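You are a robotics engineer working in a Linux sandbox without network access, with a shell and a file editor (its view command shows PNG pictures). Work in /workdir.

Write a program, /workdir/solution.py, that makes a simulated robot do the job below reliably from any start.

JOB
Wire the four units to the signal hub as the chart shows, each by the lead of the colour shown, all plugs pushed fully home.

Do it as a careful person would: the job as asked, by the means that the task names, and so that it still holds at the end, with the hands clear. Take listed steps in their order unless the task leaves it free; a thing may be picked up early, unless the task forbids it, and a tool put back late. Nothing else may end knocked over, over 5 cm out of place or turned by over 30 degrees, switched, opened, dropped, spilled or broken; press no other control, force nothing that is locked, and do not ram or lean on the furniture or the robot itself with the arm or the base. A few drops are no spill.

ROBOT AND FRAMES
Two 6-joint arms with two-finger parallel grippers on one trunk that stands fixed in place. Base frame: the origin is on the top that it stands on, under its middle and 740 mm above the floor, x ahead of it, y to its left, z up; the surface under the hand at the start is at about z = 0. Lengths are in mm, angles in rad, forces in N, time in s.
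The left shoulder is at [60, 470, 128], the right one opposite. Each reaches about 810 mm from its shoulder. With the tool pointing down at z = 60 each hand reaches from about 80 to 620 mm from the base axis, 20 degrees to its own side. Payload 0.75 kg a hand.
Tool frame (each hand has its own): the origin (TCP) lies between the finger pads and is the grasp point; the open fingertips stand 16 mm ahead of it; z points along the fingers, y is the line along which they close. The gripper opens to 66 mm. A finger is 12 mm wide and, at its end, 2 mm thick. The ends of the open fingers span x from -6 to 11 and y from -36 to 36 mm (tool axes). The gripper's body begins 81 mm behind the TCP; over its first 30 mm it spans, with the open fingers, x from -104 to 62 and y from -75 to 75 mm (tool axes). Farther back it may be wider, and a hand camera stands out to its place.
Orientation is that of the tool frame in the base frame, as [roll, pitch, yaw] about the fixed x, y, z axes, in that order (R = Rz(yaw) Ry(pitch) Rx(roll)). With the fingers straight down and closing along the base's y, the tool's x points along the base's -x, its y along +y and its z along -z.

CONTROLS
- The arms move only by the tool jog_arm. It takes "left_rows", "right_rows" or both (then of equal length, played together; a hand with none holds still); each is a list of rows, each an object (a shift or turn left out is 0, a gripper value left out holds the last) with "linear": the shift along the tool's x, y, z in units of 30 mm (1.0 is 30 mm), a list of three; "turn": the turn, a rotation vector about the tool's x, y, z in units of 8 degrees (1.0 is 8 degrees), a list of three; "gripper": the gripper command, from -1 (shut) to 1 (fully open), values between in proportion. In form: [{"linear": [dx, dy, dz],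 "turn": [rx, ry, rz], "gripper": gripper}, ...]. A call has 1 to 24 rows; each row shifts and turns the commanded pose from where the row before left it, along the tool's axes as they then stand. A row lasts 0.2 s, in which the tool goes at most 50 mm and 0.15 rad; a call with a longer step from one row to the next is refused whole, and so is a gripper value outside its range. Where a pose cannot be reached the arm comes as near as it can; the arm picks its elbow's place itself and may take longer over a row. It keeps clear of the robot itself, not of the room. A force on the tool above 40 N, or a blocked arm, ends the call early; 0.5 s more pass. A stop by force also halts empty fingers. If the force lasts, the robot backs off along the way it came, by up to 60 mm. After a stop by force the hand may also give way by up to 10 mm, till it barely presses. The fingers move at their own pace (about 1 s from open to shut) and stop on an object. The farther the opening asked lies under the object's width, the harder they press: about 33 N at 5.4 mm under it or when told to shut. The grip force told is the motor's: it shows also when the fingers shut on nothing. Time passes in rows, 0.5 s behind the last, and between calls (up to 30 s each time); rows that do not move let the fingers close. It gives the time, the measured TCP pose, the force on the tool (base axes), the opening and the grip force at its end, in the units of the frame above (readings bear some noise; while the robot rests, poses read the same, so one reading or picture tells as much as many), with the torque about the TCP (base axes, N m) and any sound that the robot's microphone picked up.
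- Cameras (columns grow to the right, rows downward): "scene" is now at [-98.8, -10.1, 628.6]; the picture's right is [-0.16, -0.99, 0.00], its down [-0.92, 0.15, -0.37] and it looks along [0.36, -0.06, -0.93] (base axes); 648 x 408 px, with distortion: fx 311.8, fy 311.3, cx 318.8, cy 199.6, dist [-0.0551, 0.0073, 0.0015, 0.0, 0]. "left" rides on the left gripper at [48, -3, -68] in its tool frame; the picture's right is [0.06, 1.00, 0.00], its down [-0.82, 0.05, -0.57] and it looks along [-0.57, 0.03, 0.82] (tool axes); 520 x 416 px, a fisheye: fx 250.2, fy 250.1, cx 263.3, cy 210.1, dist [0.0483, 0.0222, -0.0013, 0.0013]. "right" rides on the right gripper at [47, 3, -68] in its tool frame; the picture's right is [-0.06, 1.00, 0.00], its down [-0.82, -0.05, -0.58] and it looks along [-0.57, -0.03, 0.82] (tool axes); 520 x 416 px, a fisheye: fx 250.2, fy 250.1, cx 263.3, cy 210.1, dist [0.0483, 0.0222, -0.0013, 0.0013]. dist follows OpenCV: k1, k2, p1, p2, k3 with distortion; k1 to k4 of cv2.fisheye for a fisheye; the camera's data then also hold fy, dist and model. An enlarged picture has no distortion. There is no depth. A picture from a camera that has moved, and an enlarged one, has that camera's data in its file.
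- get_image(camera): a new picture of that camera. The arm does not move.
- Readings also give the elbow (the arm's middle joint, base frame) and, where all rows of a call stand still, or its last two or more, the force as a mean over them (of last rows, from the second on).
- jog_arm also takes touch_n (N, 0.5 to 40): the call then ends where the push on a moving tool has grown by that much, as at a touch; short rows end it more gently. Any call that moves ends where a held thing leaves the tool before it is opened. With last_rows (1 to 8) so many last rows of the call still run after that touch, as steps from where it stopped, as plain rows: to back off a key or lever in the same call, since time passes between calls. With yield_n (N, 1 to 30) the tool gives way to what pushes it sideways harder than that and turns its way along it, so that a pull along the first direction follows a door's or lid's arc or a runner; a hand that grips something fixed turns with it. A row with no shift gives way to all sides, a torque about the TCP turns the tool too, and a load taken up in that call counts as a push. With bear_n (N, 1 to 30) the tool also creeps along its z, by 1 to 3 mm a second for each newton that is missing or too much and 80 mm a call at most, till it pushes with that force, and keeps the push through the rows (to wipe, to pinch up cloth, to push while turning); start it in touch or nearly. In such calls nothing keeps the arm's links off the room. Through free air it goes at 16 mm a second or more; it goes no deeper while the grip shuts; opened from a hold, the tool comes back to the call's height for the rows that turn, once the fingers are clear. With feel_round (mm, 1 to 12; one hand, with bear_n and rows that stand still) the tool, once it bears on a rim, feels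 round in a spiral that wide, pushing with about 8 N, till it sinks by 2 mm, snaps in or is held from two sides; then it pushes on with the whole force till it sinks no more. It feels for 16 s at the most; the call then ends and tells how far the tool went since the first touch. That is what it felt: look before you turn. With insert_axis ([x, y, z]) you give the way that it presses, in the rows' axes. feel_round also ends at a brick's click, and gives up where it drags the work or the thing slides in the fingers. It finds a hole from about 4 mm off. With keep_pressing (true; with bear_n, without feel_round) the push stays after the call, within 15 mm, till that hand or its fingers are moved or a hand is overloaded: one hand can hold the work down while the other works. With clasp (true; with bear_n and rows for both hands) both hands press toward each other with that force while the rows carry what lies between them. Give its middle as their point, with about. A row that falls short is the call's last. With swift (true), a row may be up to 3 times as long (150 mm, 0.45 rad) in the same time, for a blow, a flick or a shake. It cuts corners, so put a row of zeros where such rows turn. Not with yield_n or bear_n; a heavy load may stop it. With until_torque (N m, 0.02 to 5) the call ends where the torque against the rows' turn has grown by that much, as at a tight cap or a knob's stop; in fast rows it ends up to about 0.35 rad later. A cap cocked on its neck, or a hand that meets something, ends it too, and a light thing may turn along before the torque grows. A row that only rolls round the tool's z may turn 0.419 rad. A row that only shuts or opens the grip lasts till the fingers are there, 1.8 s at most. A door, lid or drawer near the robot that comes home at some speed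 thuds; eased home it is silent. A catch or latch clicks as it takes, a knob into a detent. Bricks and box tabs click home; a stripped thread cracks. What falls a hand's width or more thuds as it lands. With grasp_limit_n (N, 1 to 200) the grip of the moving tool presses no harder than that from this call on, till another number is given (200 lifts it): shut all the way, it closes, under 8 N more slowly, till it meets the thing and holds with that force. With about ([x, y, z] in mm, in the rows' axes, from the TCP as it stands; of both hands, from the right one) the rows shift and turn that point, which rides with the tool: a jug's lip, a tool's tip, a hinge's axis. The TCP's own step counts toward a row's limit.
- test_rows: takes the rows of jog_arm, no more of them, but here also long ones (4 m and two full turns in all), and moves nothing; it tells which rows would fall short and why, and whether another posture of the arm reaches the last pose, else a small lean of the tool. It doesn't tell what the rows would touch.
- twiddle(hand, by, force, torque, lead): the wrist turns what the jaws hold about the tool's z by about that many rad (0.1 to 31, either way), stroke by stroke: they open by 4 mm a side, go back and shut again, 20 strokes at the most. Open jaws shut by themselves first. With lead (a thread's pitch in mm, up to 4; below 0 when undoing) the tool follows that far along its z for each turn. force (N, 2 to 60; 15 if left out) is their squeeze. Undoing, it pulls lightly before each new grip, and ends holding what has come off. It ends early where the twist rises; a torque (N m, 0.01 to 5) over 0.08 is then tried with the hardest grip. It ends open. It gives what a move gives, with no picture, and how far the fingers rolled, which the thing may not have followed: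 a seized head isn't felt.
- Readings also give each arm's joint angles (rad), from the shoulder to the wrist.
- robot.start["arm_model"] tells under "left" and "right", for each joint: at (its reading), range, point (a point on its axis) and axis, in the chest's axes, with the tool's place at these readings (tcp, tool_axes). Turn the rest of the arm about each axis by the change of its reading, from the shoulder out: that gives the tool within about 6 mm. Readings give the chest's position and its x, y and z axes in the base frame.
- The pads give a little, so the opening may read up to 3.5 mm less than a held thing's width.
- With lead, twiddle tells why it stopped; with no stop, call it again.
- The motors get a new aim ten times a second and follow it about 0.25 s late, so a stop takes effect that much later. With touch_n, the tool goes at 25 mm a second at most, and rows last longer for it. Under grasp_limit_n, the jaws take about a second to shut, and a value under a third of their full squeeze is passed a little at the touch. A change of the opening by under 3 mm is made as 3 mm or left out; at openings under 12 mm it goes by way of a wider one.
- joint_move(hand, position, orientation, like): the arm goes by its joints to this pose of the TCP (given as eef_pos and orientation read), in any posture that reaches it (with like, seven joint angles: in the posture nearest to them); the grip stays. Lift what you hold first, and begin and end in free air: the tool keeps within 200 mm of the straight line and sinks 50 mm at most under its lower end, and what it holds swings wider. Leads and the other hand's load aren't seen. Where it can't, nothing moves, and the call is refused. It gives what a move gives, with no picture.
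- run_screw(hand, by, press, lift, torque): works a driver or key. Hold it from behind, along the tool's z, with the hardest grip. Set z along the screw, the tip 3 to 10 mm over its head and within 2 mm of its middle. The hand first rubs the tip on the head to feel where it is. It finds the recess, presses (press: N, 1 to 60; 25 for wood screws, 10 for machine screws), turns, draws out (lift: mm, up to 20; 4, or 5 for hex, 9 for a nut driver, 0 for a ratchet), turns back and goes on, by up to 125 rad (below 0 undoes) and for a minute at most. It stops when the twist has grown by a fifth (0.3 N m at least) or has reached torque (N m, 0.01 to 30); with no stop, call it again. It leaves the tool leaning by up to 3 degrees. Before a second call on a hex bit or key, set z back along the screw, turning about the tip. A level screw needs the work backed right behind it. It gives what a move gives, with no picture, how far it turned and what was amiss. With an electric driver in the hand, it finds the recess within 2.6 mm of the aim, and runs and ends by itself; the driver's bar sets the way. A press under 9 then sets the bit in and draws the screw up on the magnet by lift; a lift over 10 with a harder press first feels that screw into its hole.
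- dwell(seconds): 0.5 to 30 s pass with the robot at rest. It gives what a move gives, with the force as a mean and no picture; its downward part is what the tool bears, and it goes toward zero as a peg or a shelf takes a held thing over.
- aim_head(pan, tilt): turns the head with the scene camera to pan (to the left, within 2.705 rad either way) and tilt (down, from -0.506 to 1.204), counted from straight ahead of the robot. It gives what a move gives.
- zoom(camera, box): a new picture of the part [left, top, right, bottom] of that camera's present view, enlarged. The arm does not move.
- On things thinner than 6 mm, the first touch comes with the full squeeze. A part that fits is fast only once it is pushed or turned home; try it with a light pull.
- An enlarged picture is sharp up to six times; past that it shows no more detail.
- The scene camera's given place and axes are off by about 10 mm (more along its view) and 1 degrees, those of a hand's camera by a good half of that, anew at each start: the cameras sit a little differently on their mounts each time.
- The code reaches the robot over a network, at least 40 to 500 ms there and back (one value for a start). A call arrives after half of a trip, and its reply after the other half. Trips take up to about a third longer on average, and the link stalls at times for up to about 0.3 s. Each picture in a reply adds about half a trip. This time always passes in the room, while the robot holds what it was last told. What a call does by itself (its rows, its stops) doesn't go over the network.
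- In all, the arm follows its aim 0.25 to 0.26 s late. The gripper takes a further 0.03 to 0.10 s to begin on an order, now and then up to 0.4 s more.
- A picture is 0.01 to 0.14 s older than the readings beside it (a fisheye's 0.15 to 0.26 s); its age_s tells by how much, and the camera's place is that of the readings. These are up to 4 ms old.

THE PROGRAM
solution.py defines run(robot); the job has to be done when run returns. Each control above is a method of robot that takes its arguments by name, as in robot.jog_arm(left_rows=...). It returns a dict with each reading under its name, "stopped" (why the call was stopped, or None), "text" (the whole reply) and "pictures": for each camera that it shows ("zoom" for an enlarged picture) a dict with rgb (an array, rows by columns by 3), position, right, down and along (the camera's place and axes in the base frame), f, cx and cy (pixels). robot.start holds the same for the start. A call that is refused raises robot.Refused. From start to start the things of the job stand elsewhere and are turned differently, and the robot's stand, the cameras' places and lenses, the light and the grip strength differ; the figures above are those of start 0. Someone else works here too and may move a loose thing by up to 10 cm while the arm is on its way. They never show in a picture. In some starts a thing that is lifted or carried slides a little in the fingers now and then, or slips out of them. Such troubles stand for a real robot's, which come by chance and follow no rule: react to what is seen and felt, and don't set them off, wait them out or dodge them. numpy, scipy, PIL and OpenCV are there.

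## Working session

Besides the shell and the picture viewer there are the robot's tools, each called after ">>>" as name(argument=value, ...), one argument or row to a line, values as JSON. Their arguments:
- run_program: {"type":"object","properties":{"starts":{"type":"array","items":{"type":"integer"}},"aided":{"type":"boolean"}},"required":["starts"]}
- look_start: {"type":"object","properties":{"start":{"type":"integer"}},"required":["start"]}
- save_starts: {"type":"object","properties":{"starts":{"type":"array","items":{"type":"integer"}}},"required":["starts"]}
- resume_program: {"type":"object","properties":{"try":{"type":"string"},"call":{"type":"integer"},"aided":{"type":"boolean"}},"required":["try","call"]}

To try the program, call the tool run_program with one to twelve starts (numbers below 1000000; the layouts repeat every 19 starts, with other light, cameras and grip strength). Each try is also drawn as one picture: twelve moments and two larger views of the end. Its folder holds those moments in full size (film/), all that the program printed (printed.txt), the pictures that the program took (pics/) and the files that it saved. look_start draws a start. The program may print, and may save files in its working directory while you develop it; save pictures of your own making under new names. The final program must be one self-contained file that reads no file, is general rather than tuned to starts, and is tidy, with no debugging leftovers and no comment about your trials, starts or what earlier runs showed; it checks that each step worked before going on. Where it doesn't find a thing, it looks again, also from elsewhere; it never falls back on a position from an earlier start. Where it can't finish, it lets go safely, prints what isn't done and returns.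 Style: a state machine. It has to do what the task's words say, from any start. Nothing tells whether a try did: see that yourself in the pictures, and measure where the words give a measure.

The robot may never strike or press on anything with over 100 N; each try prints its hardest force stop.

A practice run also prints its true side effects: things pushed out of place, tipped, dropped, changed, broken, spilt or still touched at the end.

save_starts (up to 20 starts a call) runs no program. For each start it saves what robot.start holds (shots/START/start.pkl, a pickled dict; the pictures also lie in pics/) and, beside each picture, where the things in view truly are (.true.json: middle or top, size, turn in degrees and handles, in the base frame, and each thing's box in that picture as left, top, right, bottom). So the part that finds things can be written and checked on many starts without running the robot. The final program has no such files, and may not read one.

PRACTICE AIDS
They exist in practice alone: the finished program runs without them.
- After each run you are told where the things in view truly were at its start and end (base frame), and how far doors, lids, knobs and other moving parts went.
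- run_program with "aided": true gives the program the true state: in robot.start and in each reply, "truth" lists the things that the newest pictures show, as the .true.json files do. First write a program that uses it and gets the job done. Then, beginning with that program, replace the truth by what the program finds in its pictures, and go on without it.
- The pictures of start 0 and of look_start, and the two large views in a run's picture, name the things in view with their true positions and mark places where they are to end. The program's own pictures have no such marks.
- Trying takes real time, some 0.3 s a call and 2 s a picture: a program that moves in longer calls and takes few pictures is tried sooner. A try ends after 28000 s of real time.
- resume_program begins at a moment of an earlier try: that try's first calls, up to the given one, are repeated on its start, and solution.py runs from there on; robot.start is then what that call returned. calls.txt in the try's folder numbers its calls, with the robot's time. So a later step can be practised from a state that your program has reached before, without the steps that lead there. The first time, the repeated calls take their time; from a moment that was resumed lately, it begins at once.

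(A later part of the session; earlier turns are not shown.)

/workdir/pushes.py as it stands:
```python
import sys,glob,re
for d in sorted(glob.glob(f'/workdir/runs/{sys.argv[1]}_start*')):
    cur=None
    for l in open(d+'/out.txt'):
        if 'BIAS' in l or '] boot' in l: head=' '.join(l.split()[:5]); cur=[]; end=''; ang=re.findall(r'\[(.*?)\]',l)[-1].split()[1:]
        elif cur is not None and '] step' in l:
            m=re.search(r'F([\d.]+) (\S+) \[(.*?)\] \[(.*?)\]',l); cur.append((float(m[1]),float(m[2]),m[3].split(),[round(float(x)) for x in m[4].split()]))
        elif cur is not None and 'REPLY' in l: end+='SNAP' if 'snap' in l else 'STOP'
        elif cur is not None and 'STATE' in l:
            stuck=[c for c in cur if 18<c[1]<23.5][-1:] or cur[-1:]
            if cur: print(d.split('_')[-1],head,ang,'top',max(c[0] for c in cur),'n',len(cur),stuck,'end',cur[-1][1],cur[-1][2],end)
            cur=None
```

>>> run_program(
  starts=[82,84,86,88,89,91,92,93],
)

```text
start 82: the program ran to its end; ended at 1152 s after 851 calls; force stops 0; side effects: none; picture: runs/047_start82/film.png
truly, at the start (base frame, mm): yellow jack lead middle [195.0, -246.0, 3.0]; yellow jack plug middle [174.0, -87.0, 8.0], turned 10.0 degrees; yellow jack plug middle [218.0, -87.0, 8.0], turned 5.0 degrees; red jack lead middle [154.0, 167.0, 3.0]; red jack plug middle [127.0, 8.0, 8.0], turned 175.0 degrees; red jack plug middle [171.0, 7.0, 8.0], turned 3.0 degrees; blue jack lead middle [312.0, -181.0, 3.0]; blue jack plug middle [275.0, -24.0, 8.0], turned 180.0 degrees; blue jack plug middle [318.0, -20.0, 8.0], turned 163.0 degrees; green jack lead middle [280.0, 307.0, 3.0]; green jack plug middle [256.0, 148.0, 8.0], turned 168.0 degrees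; green jack plug middle [300.0, 148.0, 8.0], turned 2.0 degrees; wiring chart middle [613.0, 20.0, 133.0], turned -91.0 degrees
truly, at the end (base frame, mm): yellow jack lead middle [268.0, 191.0, 21.0]; yellow jack plug middle [398.0, 43.0, 34.0], turned -90.0 degrees; yellow jack plug middle [398.0, 355.0, 34.0], turned 88.0 degrees; red jack lead middle [256.0, 88.0, 12.0]; red jack plug middle [398.0, -49.0, 34.0], turned -101.0 degrees; red jack plug middle [398.0, 225.0, 34.0], turned 112.0 degrees; blue jack lead middle [278.0, -48.0, 17.0]; blue jack plug middle [398.0, -185.0, 34.0], turned 87.0 degrees; blue jack plug middle [398.0, 89.0, 34.0], turned 90.0 degrees; green jack lead middle [281.0, -159.0, 37.0]; green jack plug middle [398.0, -315.0, 34.0], turned -90.0 degrees; green jack plug middle [398.0, -3.0, 34.0], turned -89.0 degrees; output hub middle [300.0, 625.0, 25.0], turned -90.0 degrees; large bearing middle [215.0, 670.0, 5.0], turned 180.0 degrees; three-armed cover middle [421.0, 680.0, 9.0], turned -90.0 degrees; lobed disc middle [300.0, 726.0, 9.0], turned -73.0 degrees
All plugs are home.

start 84: the program ran to its end; ended at 1141 s after 883 calls; force stops 1, the hardest at 40 N; side effects: none; picture: runs/047_start84/film.png
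truly, at the start (base frame, mm): yellow jack lead middle [192.0, -201.0, 3.0]; yellow jack plug middle [147.0, -46.0, 8.0], turned 19.0 degrees; yellow jack plug middle [190.0, -40.0, 8.0], turned 14.0 degrees; red jack lead middle [158.0, 224.0, 3.0]; red jack plug middle [167.0, 63.0, 8.0], turned -173.0 degrees; red jack plug middle [211.0, 72.0, 8.0], turned 15.0 degrees; blue jack lead middle [338.0, -159.0, 3.0]; blue jack plug middle [271.0, -17.0, 8.0], turned -158.0 degrees; blue jack plug middle [311.0, 1.0, 8.0], turned -166.0 degrees; green jack lead middle [249.0, 311.0, 3.0]; green jack plug middle [292.0, 156.0, 8.0], turned -168.0 degrees; green jack plug middle [333.0, 173.0, 8.0], turned 26.0 degrees; wiring chart middle [602.0, 26.0, 133.0], turned -86.0 degrees
truly, at the end (base frame, mm): yellow jack lead middle [293.0, 171.0, 13.0]; yellow jack plug middle [398.0, 43.0, 34.0], turned 79.0 degrees; yellow jack plug middle [398.0, 355.0, 34.0], turned 89.0 degrees; red jack lead middle [317.0, 14.0, 20.0]; red jack plug middle [398.0, -49.0, 34.0], turned 91.0 degrees; red jack plug middle [398.0, 225.0, 34.0], turned 95.0 degrees; blue jack lead middle [263.0, -47.0, 15.0]; blue jack plug middle [398.0, 89.0, 34.0], turned 91.0 degrees; blue jack plug middle [398.0, -185.0, 34.0], turned -81.0 degrees; green jack lead middle [271.0, -144.0, 24.0]; green jack plug middle [398.0, -3.0, 34.0], turned -89.0 degrees; green jack plug middle [398.0, -315.0, 34.0], turned -91.0 degrees; output hub middle [300.0, 625.0, 25.0], turned -90.0 degrees; large bearing middle [215.0, 670.0, 5.0], turned 180.0 degrees; lobed disc middle [300.0, 726.0, 9.0], turned -73.0 degrees; three-armed cover middle [421.0, 680.0, 9.0], turned -90.0 degrees
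All plugs are home.

start 86: the program ran to its end; ended at 1107 s after 869 calls; force stops 0; side effects: none; picture: runs/047_start86/film.png
truly, at the start (base frame, mm): yellow jack lead middle [165.0, -160.0, 3.0]; yellow jack plug middle [165.0, 1.0, 8.0], turned 2.0 degrees; yellow jack plug middle [209.0, -5.0, 8.0], turned -3.0 degrees; red jack lead middle [267.0, 286.0, 5.0]; red jack plug middle [172.0, 157.0, 8.0], turned -28.0 degrees; red jack plug middle [209.0, 134.0, 8.0], turned -166.0 degrees; blue jack lead middle [316.0, -168.0, 3.0]; blue jack plug middle [262.0, -17.0, 8.0], turned -174.0 degrees; blue jack plug middle [305.0, -8.0, 8.0], turned 169.0 degrees; green jack lead middle [255.0, 245.0, 4.0]; green jack plug middle [312.0, 94.0, 8.0], turned -154.0 degrees; green jack plug middle [350.0, 117.0, 8.0], turned 27.0 degrees; wiring chart middle [616.0, 26.0, 133.0], turned -90.0 degrees
truly, at the end (base frame, mm): yellow jack lead middle [324.0, 152.0, 28.0]; yellow jack plug middle [398.0, 43.0, 34.0], turned -90.0 degrees; yellow jack plug middle [398.0, 355.0, 34.0], turned -89.0 degrees; red jack lead middle [264.0, 92.0, 13.0]; red jack plug middle [398.0, -49.0, 34.0], turned -93.0 degrees; red jack plug middle [398.0, 225.0, 34.0], turned 91.0 degrees; blue jack lead middle [286.0, -44.0, 15.0]; blue jack plug middle [398.0, -185.0, 34.0], turned 86.0 degrees; blue jack plug middle [398.0, 89.0, 34.0], turned -88.0 degrees; green jack lead middle [285.0, -118.0, 13.0]; green jack plug middle [398.0, -315.0, 34.0], turned -91.0 degrees; green jack plug middle [398.0, -3.0, 34.0], turned -90.0 degrees; output hub middle [300.0, 625.0, 25.0], turned -90.0 degrees; large bearing middle [215.0, 670.0, 5.0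], turned 180.0 degrees; lobed disc middle [300.0, 726.0, 9.0], turned -73.0 degrees; three-armed cover middle [421.0, 680.0, 9.0], turned -90.0 degrees
All plugs are home.

start 88: the program ran to its end; ended at 1152 s after 854 calls; force stops 0; side effects: none; picture: runs/047_start88/film.png
truly, at the start (base frame, mm): yellow jack lead middle [205.0, -271.0, 3.0]; yellow jack plug middle [142.0, -123.0, 8.0], turned 26.0 degrees; yellow jack plug middle [185.0, -112.0, 8.0], turned 21.0 degrees; red jack lead middle [153.0, 233.0, 3.0]; red jack plug middle [103.0, 80.0, 8.0], turned 166.0 degrees; red jack plug middle [147.0, 72.0, 8.0], turned -6.0 degrees; blue jack lead middle [296.0, -347.0, 3.0]; blue jack plug middle [263.0, -194.0, 8.0], turned -170.0 degrees; blue jack plug middle [306.0, -185.0, 8.0], turned -179.0 degrees; green jack lead middle [312.0, 246.0, 3.0]; green jack plug middle [249.0, 103.0, 8.0], turned 151.0 degrees; green jack plug middle [290.0, 85.0, 8.0], turned -22.0 degrees; wiring chart middle [561.0, -58.0, 133.0], turned -90.0 degrees
truly, at the end (base frame, mm): yellow jack lead middle [214.0, 140.0, 17.0]; yellow jack plug middle [348.0, 305.0, 34.0], turned -89.0 degrees; yellow jack plug middle [348.0, -7.0, 34.0], turned 95.0 degrees; red jack lead middle [205.0, 29.0, 15.0]; red jack plug middle [348.0, -99.0, 34.0], turned -107.0 degrees; red jack plug middle [348.0, 175.0, 34.0], turned 91.0 degrees; blue jack lead middle [216.0, -100.0, 18.0]; blue jack plug middle [348.0, -235.0, 34.0], turned 85.0 degrees; blue jack plug middle [347.0, 39.0, 34.0], turned 88.0 degrees; green jack lead middle [252.0, -157.0, 26.0]; green jack plug middle [348.0, -365.0, 34.0], turned -90.0 degrees; green jack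 plug middle [348.0, -53.0, 34.0], turned -91.0 degrees; output hub middle [250.0, 575.0, 25.0], turned -90.0 degrees; large bearing middle [165.0, 620.0, 5.0], turned 180.0 degrees; three-armed cover middle [371.0, 630.0, 9.0], turned -90.0 degrees; lobed disc middle [250.0, 676.0, 9.0], turned -73.0 degrees
All plugs are home.

start 89: the program ran to its end; ended at 1015 s after 814 calls; force stops 0; side effects: none; picture: runs/047_start89/film.png
truly, at the start (base frame, mm): yellow jack lead middle [189.0, -164.0, 3.0]; yellow jack plug middle [145.0, -10.0, 8.0], turned 18.0 degrees; yellow jack plug middle [188.0, -4.0, 8.0], turned 13.0 degrees; red jack lead middle [219.0, 274.0, 3.0]; red jack plug middle [191.0, 115.0, 8.0], turned 174.0 degrees; red jack plug middle [235.0, 113.0, 8.0], turned 2.0 degrees; blue jack lead middle [329.0, -172.0, 3.0]; blue jack plug middle [247.0, -34.0, 8.0], turned -163.0 degrees; blue jack plug middle [287.0, -16.0, 8.0], turned -179.0 degrees; green jack lead middle [364.0, 316.0, 3.0]; green jack plug middle [289.0, 187.0, 8.0], turned 131.0 degrees; green jack plug middle [324.0, 159.0, 8.0], turned -37.0 degrees; wiring chart middle [615.0, -54.0, 133.0], turned -88.0 degrees
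truly, at the end (base frame, mm): yellow jack lead middle [342.0, 212.0, 15.0]; yellow jack plug middle [398.0, 43.0, 34.0], turned 92.0 degrees; yellow jack plug middle [398.0, 355.0, 34.0], turned -90.0 degrees; red jack lead middle [263.0, 78.0, 12.0]; red jack plug middle [398.0, -49.0, 34.0], turned 93.0 degrees; red jack plug middle [398.0, 225.0, 34.0], turned 92.0 degrees; blue jack lead middle [279.0, -49.0, 16.0]; blue jack plug middle [398.0, -185.0, 34.0], turned 87.0 degrees; blue jack plug middle [398.0, 89.0, 34.0], turned 89.0 degrees; green jack lead middle [355.0, -140.0, 24.0]; green jack plug middle [398.0, -3.0, 34.0], turned -89.0 degrees; green jack plug middle [398.0, -315.0, 34.0], turned -90.0 degrees; output hub middle [300.0, 625.0, 25.0], turned -90.0 degrees; large bearing middle [215.0, 670.0, 5.0], turned 180.0 degrees; three-armed cover middle [421.0, 680.0, 9.0], turned -90.0 degrees; lobed disc middle [300.0, 726.0, 9.0], turned -73.0 degrees
All plugs are home.

start 91: the program ran to its end; ended at 1365 s after 840 calls; force stops 0; side effects: none; picture: runs/047_start91/film.png
truly, at the start (base frame, mm): yellow jack lead middle [251.0, -158.0, 3.0]; yellow jack plug middle [141.0, -41.0, 8.0], turned 154.0 degrees; yellow jack plug middle [176.0, -16.0, 8.0], turned 41.0 degrees; red jack lead middle [239.0, 288.0, 3.0]; red jack plug middle [184.0, 137.0, 8.0], turned 164.0 degrees; red jack plug middle [227.0, 127.0, 8.0], turned -8.0 degrees; blue jack lead middle [335.0, -273.0, 4.0]; blue jack plug middle [310.0, -113.0, 8.0], turned -81.0 degrees; blue jack plug middle [357.0, -114.0, 8.0], turned 173.0 degrees; green jack lead middle [362.0, 299.0, 27.0]; green jack plug middle [289.0, 162.0,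 7.0], turned 160.0 degrees; green jack plug middle [332.0, 148.0, 8.0], turned -15.0 degrees; wiring chart middle [600.0, 12.0, 133.0], turned -93.0 degrees
truly, at the end (base frame, mm): yellow jack lead middle [291.0, 192.0, 29.0]; yellow jack plug middle [398.0, 43.0, 34.0], turned -90.0 degrees; yellow jack plug middle [398.0, 355.0, 34.0], turned -89.0 degrees; red jack lead middle [257.0, 89.0, 13.0]; red jack plug middle [398.0, -49.0, 34.0], turned -92.0 degrees; red jack plug middle [398.0, 225.0, 34.0], turned 94.0 degrees; blue jack lead middle [278.0, -48.0, 16.0]; blue jack plug middle [398.0, -185.0, 34.0], turned 88.0 degrees; blue jack plug middle [398.0, 89.0, 34.0], turned 90.0 degrees; green jack lead middle [261.0, -152.0, 16.0]; green jack plug middle [398.0, -315.0, 34.0], turned 90.0 degrees; green jack plug middle [398.0, -3.0, 34.0], turned 90.0 degrees; output hub middle [300.0, 625.0, 25.0], turned -90.0 degrees; large bearing middle [215.0, 670.0, 5.0], turned 180.0 degrees; lobed disc middle [300.0, 726.0, 9.0], turned -73.0 degrees; three-armed cover middle [421.0, 680.0, 9.0], turned -90.0 degrees
All plugs are home.

start 92: the program ran to its end; ended at 1491 s after 1016 calls; force stops 0; side effects: none; picture: runs/047_start92/film.png
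truly, at the start (base frame, mm): yellow jack lead middle [137.0, -175.0, 3.0]; yellow jack plug middle [107.0, -14.0, 8.0], turned 30.0 degrees; yellow jack plug middle [151.0, -19.0, 8.0], turned 10.0 degrees; red jack lead middle [224.0, 314.0, 3.0]; red jack plug middle [128.0, 185.0, 8.0], turned 147.0 degrees; red jack plug middle [166.0, 164.0, 8.0], turned -25.0 degrees; blue jack lead middle [212.0, -277.0, 3.0]; blue jack plug middle [224.0, -121.0, 8.0], turned 164.0 degrees; blue jack plug middle [266.0, -123.0, 8.0], turned -5.0 degrees; green jack lead middle [303.0, 202.0, 3.0]; green jack plug middle [256.0, 47.0, 8.0], turned 159.0 degrees; green jack plug middle [300.0, 41.0, 8.0], turned -6.0 degrees; wiring chart middle [560.0, 0.0, 133.0], turned -89.0 degrees
truly, at the end (base frame, mm): yellow jack lead middle [306.0, 192.0, 43.0]; yellow jack plug middle [348.0, 355.0, 34.0], turned 88.0 degrees; yellow jack plug middle [348.0, 43.0, 34.0], turned 88.0 degrees; red jack lead middle [233.0, 99.0, 15.0]; red jack plug middle [348.0, -49.0, 34.0], turned 91.0 degrees; red jack plug middle [348.0, 225.0, 34.0], turned 122.0 degrees; blue jack lead middle [220.0, -50.0, 18.0]; blue jack plug middle [347.0, 89.0, 34.0], turned -90.0 degrees; blue jack plug middle [348.0, -185.0, 34.0], turned 86.0 degrees; green jack lead middle [313.0, -129.0, 33.0]; green jack plug middle [348.0, -3.0, 34.0], turned -90.0 degrees; green jack plug middle [348.0, -315.0, 34.0], turned 91.0 degrees; output hub middle [250.0, 625.0, 25.0], turned -90.0 degrees; large bearing middle [165.0, 670.0, 5.0], turned 180.0 degrees; three-armed cover middle [371.0, 680.0, 9.0], turned -90.0 degrees; lobed disc middle [250.0, 726.0, 9.0], turned -73.0 degrees
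All plugs are home.

start 93: the program ran to its end; ended at 1316 s after 972 calls; force stops 0; side effects: none; picture: runs/047_start93/film.png
truly, at the start (base frame, mm): yellow jack lead middle [140.0, -234.0, 3.0]; yellow jack plug middle [171.0, -76.0, 8.0], turned -8.0 degrees; yellow jack plug middle [212.0, -91.0, 8.0], turned -14.0 degrees; red jack lead middle [173.0, 229.0, 4.0]; red jack plug middle [131.0, 67.0, 8.0], turned 172.0 degrees; red jack plug middle [166.0, 78.0, 8.0], turned -16.0 degrees; blue jack lead middle [318.0, -299.0, 3.0]; blue jack plug middle [291.0, -140.0, 8.0], turned 176.0 degrees; blue jack plug middle [335.0, -139.0, 8.0], turned 159.0 degrees; green jack lead middle [194.0, 245.0, 6.0]; green jack plug middle [225.0, 86.0, 7.0], turned 13.0 degrees; green jack plug middle [266.0, 102.0, 7.0], turned 20.0 degrees; wiring chart middle [609.0, 31.0, 133.0], turned -90.0 degrees
truly, at the end (base frame, mm): yellow jack lead middle [297.0, 197.0, 13.0]; yellow jack plug middle [398.0, 43.0, 34.0], turned 94.0 degrees; yellow jack plug middle [398.0, 355.0, 34.0], turned -89.0 degrees; red jack lead middle [318.0, 30.0, 24.0]; red jack plug middle [398.0, -49.0, 34.0], turned 94.0 degrees; red jack plug middle [398.0, 225.0, 34.0], turned 94.0 degrees; blue jack lead middle [286.0, -50.0, 16.0]; blue jack plug middle [398.0, -185.0, 34.0], turned 84.0 degrees; blue jack plug middle [398.0, 89.0, 34.0], turned 84.0 degrees; green jack lead middle [328.0, -117.0, 29.0]; green jack plug middle [398.0, -315.0, 34.0], turned 89.0 degrees; green jack plug middle [398.0, -3.0, 34.0], turned 90.0 degrees; output hub middle [300.0, 625.0, 25.0], turned -90.0 degrees; large bearing middle [215.0, 670.0, 5.0],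 turned 180.0 degrees; lobed disc middle [300.0, 726.0, 9.0], turned -73.0 degrees; three-armed cover middle [421.0, 680.0, 9.0], turned -90.0 degrees
All plugs are home.
```

```bash
cd /workdir; ls; python3 summ.py 047 | head -80
```

```text
a1.py
a2.py
a3.py
a4.py
build.py
cam.py
dev.py
devhead.py
ed.py
exp_grasp.py
exp_hole.py
exp_lib.py
kin.py
lib0.py
maps.py
mkexp.py
mont.py
out.txt
pics
plot.py
plugfit.py
pushes.py
raw.py
runs
shots
show.py
solution.py
src
src_bak1
src_bak2
src_bak3
src_bak4
src_bak5
src_bak6
src_bak7
src_bak8
src_bak9
start0
summ.py
t1.py
t10.py
t11.py
t12.py
t13.py
t14.py
t15.py
t16.py
t17.py
t18.py
t19.py
t2.py
t3.py
t4.py
t5.py
t6.py
t7.py
t8.py
t9.py
tmp
x1.py
x2.py
x3.py
x4.py
x5.py
start82 All plugs are home. 
    | Lred>5 e0 snap 14 | Rred>3(22,0,30,0) e0 snap 14 | Rblu>6 e0 snap 14 | Rblu>N | Lblu>0 e0 snap 14 | Ryel>N | Lgre>N | Lyel>4 e4 snap 14 | Lyel>N(24,0,0,-55) | Lyel>N(24,0,0,-55) | Lyel>1 e0 snap 14 | Lgre>N | Rgre>7 e0 snap 14 | Rgre>2(32,0,30,0) e0 snap 14
start84 All plugs are home. 
    | Lred>5 e0 snap 17 | Rred>3(22,13,30,0) e0 snap 14 | Rblu>6(12,0,0,0) <271:40N> <<272:right arm was held up on its w>> | Rblu>N(24,0,0,-55) | Rblu>6 <314:tug> <<315:right arm was held up on its w>> | Lyel>4(12,-13,-15,0) e0 snap 14 | Lyel>1(32,0,0,-7) e0 snap 20 | Rblu>6 e0 snap 14 | Lblu>0 e0 snap 17 | Lgre>N(22,13,0,-12) | Rgre>7 e0 snap 17 | Lgre>N(24,0,0,-55) <808:stopped in row 13 (left hand): the arm was blocked; the commande> <<809:left arm was held up on its wa>> | Lgre>2 e0 snap 14
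start86 All plugs are home. 
    | Lred>5 e0 snap 14 | Lred>N | Rred>3 e4 snap 20 | Rblu>6 e0 snap 14 | Rblu>N | Lblu>0 e0 snap 17 | Lgre>N | Rgre>7 e0 snap 14 | Lgre>2(22,-13,0,0) e2 snap 17 | Lyel>4(12,-13,0,-7) <<659:yellow plug does not show wher>> | Lyel>4(22,-13,-15,-7) <<710:yellow plug does not show wher>> | Ryel>N(24,0,0,-55) | Lyel>4 e0 snap 14 | Lyel>1(22,0,0,-12) e1 snap 17
start88 All plugs are home. 
    | Lred>5 e1 snap 17 | Lred>N | Rred>3 e2 snap 17 | Rblu>6(22,0,-15,0) e0 snap 14 | Rblu>N(12,-13,-15,5) | Lblu>0 e0 snap 14 | Lgre>N | Rgre>7 e1 snap 17 | Lgre>N(24,0,0,-55) | Rgre>2 e2 snap 17 | Lyel>4(22,0,15,-12) <<680:yellow plug points other w>> | Ryel>N | Lyel>4 e0 snap 17 | Lyel>1 e1 snap 17
start89 All plugs are home. 
    | Lred>5 e1 snap 14 | Lred>N | Rred>3(22,13,0,0) e2 snap 17 | Rblu>6 e2 snap 17 | Rblu>N | Lblu>0 e1 snap 17 | Lgre>N(12,0,0,0) | Rgre>7(22,0,15,0) e4 snap 20 | Rgre>2 e0 snap 17 | Lyel>4(22,0,15,0) e0 snap 14 | Lyel>1 e0 snap 17
start91 All plugs are home. 
    | Lred>5 e0 snap 14 | Lred>N | Rred>3 e1 snap 17 | Rblu>6 e0 snap 14 | Rblu>N(22,-13,0,0) | Lblu>0 e0 snap 17 | Lgre>N | Rgre>7(22,0,30,0) e0 snap 17 | Lgre>N(24,0,0,-55) | Lgre>2 e0 snap 17 | Ryel>N(22,0,0,-12) | Lyel>4 e0 snap 20 | Lyel>1(22,0,30,0) e0 snap 17
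start92 All plugs are home. 
    | Lred>5 e1 snap 14 | Lred>N | Rred>3 e0 snap 17 | Rblu>6 e0 snap 14 | Rblu>N | Lblu>0 e4 snap 20 | Lgre>N(12,0,0,0) | Rgre>7 e0 snap 14 | Lgre>2 e1 snap 17 | Lyel>4 e0 snap 17 | Lyel>1 <<759:a cable rides on plug>> | Lyel>N(24,8,0,-55) <<777:fingers are 0.0 mm apart and d>> | Lyel>1(22,0,-15,0) <<789:yellow plug does not show wher>> | Lyel>1(12,0,0,0) <<817:a cable rides on plug>> | Lyel>N(24,0,0,-55) <<833:fingers are 0.0 mm apart and d>> | Lyel>1(22,0,-30,0) <<859:a cable rides on plug>> | Lyel>N(24,-8,0,-55) <<876:fingers are 0.0 mm apart and d>> | Lyel>N(12,0,-15,11) <899:tug> <<900:left arm was held up on its wa>> | Lyel>1(12,0,-30,5) <<926:a cable rides on plug>> | Lyel>1(12,0,-30,0) e4 snap 17
start93 All plugs are home. 
    | Lred>5 e0 snap 14 | Lred>N | Rred>3 e0 snap 14 | Rblu>6 e0 snap 14 | Rblu>N(22,-13,-15,0) | Lblu>0 e1 snap 14 | Lgre>N(24,0,0,-55) | Rgre>7 e0 snap 14 | Lgre>2(22,0,-30,-12) <<571:a cable rides on plug>> | Lgre>N(24,0,0,-55) | Lgre>2 e2 snap 20 | Ryel>N | Lyel>4 e0 snap 14 | Lyel>N(24,0,0,-55) | Lyel>1 e6 snap 17
```

```bash
cd /workdir; python3 pushes.py 047 | head -90
```

```text
start82 [169] BIAS left red 5 ['0.1', '0.1'] top 14.0 n 11 [(11.0, 21.3, ['0.7', '0.'], [-20, 10, 2])] end 31.8 ['1.', '0.2'] SNAP
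start82 [230] BIAS right red 3 ['-0.2', '-0.1'] top 14.0 n 11 [(11.0, 22.1, ['-0.4', '-0.3'], [-19, -12, 1])] end 32.6 ['-0.4', '-0.2'] SNAP
start82 [290] BIAS right blue 6 ['-0.2', '-0.'] top 14.0 n 11 [(11.0, 21.9, ['-0.2', '-0.2'], [-20, -10, 3])] end 32.5 ['-0.8', '-0.1'] SNAP
start82 [377] BIAS left blue 0 ['-0.2', '-0.'] top 14.0 n 11 [(11.0, 22.8, ['0.6', '0.3'], [-19, 10, 2])] end 32.9 ['1.2', '0.3'] SNAP
start82 [538] BIAS left yellow 4 ['-0.3', '0.4'] top 14.0 n 12 [(14.0, 23.3, ['0.', '-0.4'], [-18, 2, -3])] end 30.6 ['0.3', '-0.5'] SNAP
start82 [675] BIAS left yellow 1 ['0.2', '-0.1'] top 14.0 n 11 [(11.0, 22.9, ['0.4', '-0.1'], [-20, 12, 2])] end 33.4 ['0.8', '-0.1'] SNAP
start82 [758] BIAS right green 7 ['-0.1', '0.2'] top 14.0 n 13 [(8.0, 21.8, ['-0.6', '0.2'], [-19, -7, 4])] end 32.3 ['-0.8', '-0.'] SNAP
start82 [826] BIAS right green 2 ['-0.5', '-0.2'] top 14.0 n 11 [(11.0, 22.2, ['-0.9', '-0.2'], [-19, -15, 2])] end 32.8 ['-0.8', '-0.4'] SNAP
start84 [169] BIAS left red 5 ['-0.1', '0.'] top 17.0 n 13 [(14.0, 22.3, ['-0.5', '0.1'], [-20, 5, 0])] end 32.5 ['-0.7', '0.2'] SNAP
start84 [236] BIAS right red 3 ['0.', '-0.'] top 14.0 n 11 [(11.0, 21.4, ['-0.3', '-0.3'], [-17, -8, 0])] end 32.5 ['-0.', '-0.3'] SNAP
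start84 [412] BIAS left yellow 4 ['0.2', '-0.2'] top 14.0 n 13 [(11.0, 22.0, ['-0.3', '-0.1'], [-22, 4, 0])] end 32.2 ['-0.1', '0.4'] SNAP
start84 [482] BIAS left yellow 1 ['0.2', '-0.3'] top 20.0 n 15 [(17.0, 21.5, ['-0.7', '-0.2'], [-22, 10, 0])] end 31.7 ['-0.7', '-0.3'] SNAP
start84 [549] BIAS right blue 6 ['-0.3', '-0.1'] top 14.0 n 13 [(11.0, 22.4, ['0.4', '0.3'], [-15, -2, 3])] end 33.1 ['-0.2', '0.4'] SNAP
start84 [609] BIAS left blue 0 ['-0.4', '-0.'] top 17.0 n 12 [(14.0, 22.1, ['-0.', '-0.1'], [-23, 8, 1])] end 32.3 ['0.1', '0.2'] SNAP
start84 [736] BIAS right green 7 ['0.1', '0.1'] top 17.0 n 13 [(14.0, 23.4, ['0.', '-0.9'], [-26, -6, 1])] end 34.1 ['0.1', '-0.3'] SNAP
start84 [859] BIAS left green 2 ['-0.', '-0.'] top 14.0 n 10 [(11.0, 22.2, ['-0.6', '-0.2'], [-16, 5, 4])] end 32.7 ['-0.3', '-0.6'] SNAP
start86 [171] BIAS left red 5 ['0.3', '-0.'] top 14.0 n 12 [(11.0, 21.6, ['0.3', '-0.3'], [-20, 8, 1])] end 32.1 ['0.', '-0.1'] SNAP
start86 [264] BIAS right red 3 ['1.', '0.5'] top 20.0 n 12 [(17.0, 22.0, ['-0.1', '0.9'], [-25, -10, -3])] end 32.2 ['0.1', '0.6'] SNAP
start86 [331] BIAS right blue 6 ['-0.3', '-0.2'] top 14.0 n 11 [(11.0, 22.2, ['0.1', '0.7'], [-19, -8, 3])] end 32.7 ['0.', '0.1'] SNAP
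start86 [460] BIAS left blue 0 ['-0.2', '0.3'] top 17.0 n 11 [(14.0, 22.0, ['-0.1', '-0.2'], [-23, 12, -1])] end 32.1 ['-0.', '-0.3'] SNAP
start86 [557] BIAS right green 7 ['-0.', '0.1'] top 14.0 n 12 [(11.0, 22.6, ['0.', '0.'], [-22, -6, 1])] end 32.9 ['-0.2', '-0.2'] SNAP
start86 [637] BIAS left green 2 ['0.', '0.3'] top 17.0 n 10 [(14.0, 21.6, ['-0.1', '0.'], [-22, 11, 1])] end 31.8 ['0.', '-0.1'] SNAP
start86 [778] BIAS left yellow 4 ['0.1', '-0.'] top 14.0 n 13 [(11.0, 21.9, ['0.1', '0.2'], [-21, 2, 3])] end 32.4 ['-0.', '0.6'] SNAP
start86 [844] BIAS left yellow 1 ['-0.3', '0.1'] top 17.0 n 11 [(14.0, 21.3, ['-0.8', '0.4'], [-19, 5, 4])] end 31.6 ['-0.3', '0.9'] SNAP
start88 [171] BIAS left red 5 ['-0.1', '0.1'] top 17.0 n 11 [(14.0, 21.3, ['-0.2', '0.3'], [-20, 6, 1])] end 31.7 ['-0.6', '0.2'] SNAP
start88 [259] BIAS right red 3 ['-0.', '0.2'] top 17.0 n 12 [(14.0, 22.3, ['-0.3', '-0.2'], [-20, -8, 0])] end 32.3 ['-0.5', '0.2'] SNAP
start88 [317] BIAS right blue 6 ['-0.', '0.4'] top 14.0 n 12 [(14.0, 23.3, ['-0.5', '0.3'], [-17, -6, -4])] end 32.0 ['-0.6', '0.5'] SNAP
start88 [446] BIAS left blue 0 ['-0.4', '0.2'] top 14.0 n 10 [(11.0, 21.8, ['-0.9', '-0.1'], [-20, 12, 2])] end 32.1 ['-0.8', '-0.'] SNAP
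start88 [535] BIAS right green 7 ['-0.1', '-0.1'] top 17.0 n 13 [(14.0, 22.2, ['-0.4', '0.5'], [-23, -4, 1])] end 32.5 ['-0.4', '0.'] SNAP
start88 [617] BIAS right green 2 ['-0.', '-0.1'] top 17.0 n 11 [(14.0, 22.5, ['-0.5', '-0.5'], [-21, -13, -2])] end 32.6 ['-0.3', '-0.'] SNAP
start88 [756] BIAS left yellow 4 ['0.2', '-0.'] top 17.0 n 13 [(14.0, 21.0, ['-0.7', '-0.2'], [-25, 6, 5])] end 31.7 ['-0.4', '0.6'] SNAP
start88 [829] BIAS left yellow 1 ['0.3', '0.'] top 17.0 n 11 [(14.0, 21.4, ['-0.6', '0.5'], [-20, 11, 0])] end 31.9 ['-0.8', '0.4'] SNAP
start89 [175] BIAS left red 5 ['-0.4', '-0.2'] top 14.0 n 11 [(11.0, 22.5, ['-0.4', '0.3'], [-22, 7, 3])] end 32.7 ['0.3', '0.8'] SNAP
start89 [266] BIAS right red 3 ['0.1', '-0.2'] top 17.0 n 13 [(14.0, 20.8, ['0.8', '0.7'], [-17, -5, 1])] end 31.5 ['1.', '0.8'] SNAP
start89 [329] BIAS right blue 6 ['0.1', '0.4'] top 17.0 n 12 [(14.0, 20.9, ['0.7', '0.7'], [-21, -5, 2])] end 31.5 ['0.8', '0.'] SNAP
start89 [463] BIAS left blue 0 ['-0.1', '-0.'] top 17.0 n 10 [(14.0, 22.1, ['0.', '-0.1'], [-22, 11, 1])] end 32.4 ['0.1', '0.5'] SNAP
start89 [552] BIAS right green 7 ['-0.1', '-0.2'] top 20.0 n 15 [(20.0, 21.2, ['0.4', '0.7'], [-26, -6, -1])] end 31.8 ['0.4', '0.5'] SNAP
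start89 [622] BIAS right green 2 ['-0.', '-0.1'] top 17.0 n 10 [(14.0, 21.6, ['1.', '0.7'], [-21, -11, -1])] end 32.1 ['1.3', '0.8'] SNAP
start89 [686] BIAS left yellow 4 ['0.3', '-0.'] top 14.0 n 12 [(11.0, 23.1, ['-0.5', '0.'], [-22, 4, 4])] end 33.3 ['-0.', '0.5'] SNAP
start89 [790] BIAS left yellow 1 ['-0.1', '0.1'] top 17.0 n 10 [(14.0, 21.9, ['0.2', '-0.1'], [-22, 12, 1])] end 31.9 ['0.3', '0.3'] SNAP
start91 [170] BIAS left red 5 ['0.3', '-0.2'] top 14.0 n 12 [(11.0, 22.8, ['-0.8', '-0.4'], [-20, 7, 2])] end 33.7 ['-0.8', '0.'] SNAP
start91 [264] BIAS right red 3 ['0.1', '0.5'] top 17.0 n 10 [(14.0, 21.7, ['-0.1', '-0.1'], [-19, -7, 2])] end 32.0 ['0.1', '0.'] SNAP
start91 [321] BIAS right blue 6 ['-0.4', '-0.'] top 14.0 n 10 [(11.0, 21.9, ['-0.4', '-0.'], [-19, -6, 3])] end 32.0 ['-0.5', '-0.2'] SNAP
start91 [444] BIAS left blue 0 ['0.2', '-0.1'] top 17.0 n 11 [(14.0, 22.7, ['-0.6', '-0.1'], [-20, 8, 0])] end 33.1 ['-0.3', '0.1'] SNAP
start91 [530] BIAS right green 7 ['0.1', '0.1'] top 17.0 n 13 [(14.0, 22.1, ['-0.2', '-0.3'], [-26, -6, 3])] end 32.3 ['-0.3', '0.4'] SNAP
start91 [620] BIAS left green 2 ['0.1', '0.1'] top 17.0 n 11 [(14.0, 22.4, ['-0.8', '-0.4'], [-22, 13, 0])] end 32.4 ['-0.7', '-0.3'] SNAP
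start91 [749] BIAS left yellow 4 ['0.1', '-0.3'] top 20.0 n 14 [(14.0, 23.0, ['-0.7', '0.8'], [-23, 2, 0])] end 34.5 ['-0.4', '0.5'] SNAP
start91 [813] BIAS left yellow 1 ['-0.', '-0.'] top 17.0 n 13 [(14.0, 22.2, ['-0.7', '-0.5'], [-18, 6, 0])] end 32.4 ['-0.5', '0.2'] SNAP
start92 [170] BIAS left red 5 ['-0.4', '-0.2'] top 14.0 n 11 [(11.0, 22.5, ['-0.1', '0.2'], [-18, 7, 1])] end 32.6 ['0.3', '0.5'] SNAP
start92 [254] BIAS right red 3 ['0.3', '0.1'] top 17.0 n 11 [(14.0, 21.0, ['0.6', '0.5'], [-20, -9, 0])] end 31.6 ['0.8', '0.7'] SNAP
start92 [314] BIAS right blue 6 ['-0.2', '-0.1'] top 14.0 n 11 [(11.0, 20.8, ['1.2', '-0.2'], [-20, -10, 0])] end 30.8 ['0.6', '0.3'] SNAP
start92 [450] BIAS left blue 0 ['-0.2', '-0.6'] top 20.0 n 12 [(17.0, 22.0, ['0.4', '0.8'], [-21, 7, -1])] end 33.0 ['0.2', '-0.2'] SNAP
start92 [540] BIAS right green 7 ['-0.1', '0.2'] top 14.0 n 12 [(11.0, 19.8, ['0.4', '-1.'], [-21, -6, 4])] end 31.0 ['0.2', '-0.6'] SNAP
start92 [609] BIAS left green 2 ['-0.', '0.1'] top 17.0 n 12 [(14.0, 23.0, ['0.2', '0.2'], [-21, 15, 0])] end 33.5 ['0.2', '0.3'] SNAP
start92 [676] BIAS left yellow 4 ['-0.2', '-0.2'] top 17.0 n 14 [(14.0, 22.8, ['-0.3', '0.4'], [-22, 5, -1])] end 32.8 ['-0.3', '1.1'] SNAP
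start92 [991] BIAS left yellow 1 ['-0.4', '0.1'] top 17.0 n 11 [(14.0, 22.4, ['-0.2', '0.5'], [-20, 10, -2])] end 32.7 ['-0.1', '0.7'] SNAP
start93 [171] BIAS left red 5 ['0.3', '-0.'] top 14.0 n 14 [(11.0, 22.1, ['-0.6', '-0.2'], [-20, 8, 2])] end 32.7 ['-0.6', '0.1'] SNAP
start93 [265] BIAS right red 3 ['-0.1', '-0.2'] top 14.0 n 11 [(11.0, 21.5, ['-0.', '-0.2'], [-17, -7, 3])] end 32.0 ['-0.2', '0.1'] SNAP
start93 [329] BIAS right blue 6 ['-0.1', '0.3'] top 14.0 n 10 [(11.0, 21.2, ['0.1', '1.'], [-19, -6, 2])] end 32.1 ['0.2', '0.5'] SNAP
start93 [452] BIAS left blue 0 ['-0.1', '-0.1'] top 14.0 n 13 [(11.0, 21.9, ['-0.2', '0.7'], [-19, 9, 0])] end 32.8 ['-0.1', '0.2'] SNAP
start93 [535] BIAS right green 7 ['0.2', '0.1'] top 14.0 n 13 [(11.0, 21.1, ['0.1', '0.4'], [-22, -4, 2])] end 31.5 ['0.3', '0.4'] SNAP
start93 [716] BIAS left green 2 ['0.2', '0.5'] top 20.0 n 13 [(17.0, 22.9, ['-0.1', '-0.5'], [-23, 9, -3])] end 33.1 ['-0.3', '-0.2'] SNAP
start93 [806] BIAS left yellow 4 ['0.', '-0.'] top 14.0 n 13 [(8.0, 21.9, ['-0.4', '0.5'], [-17, 2, 3])] end 32.6 ['-0.6', '0.1'] SNAP
start93 [947] BIAS left yellow 1 ['-0.8', '-1.3'] top 17.0 n 11 [(14.0, 22.5, ['-0.8', '-0.4'], [-20, 7, 1])] end 32.8 ['-0.6', '0.2'] SNAP
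```

```bash
cd /workdir; ls runs | tail -12; ls runs/047_start88 | head -20; cat runs/047_start88/printed.txt | tail -30 | cut -c1-260
```

```text
046_start79
046_start80
046_start81
046_start85
047_start82
047_start84
047_start86
047_start88
047_start89
047_start91
047_start92
047_start93
calls.txt
film
film.png
log.pkl
out.txt
pics
printed.txt
solution.py
All plugs are home.
```

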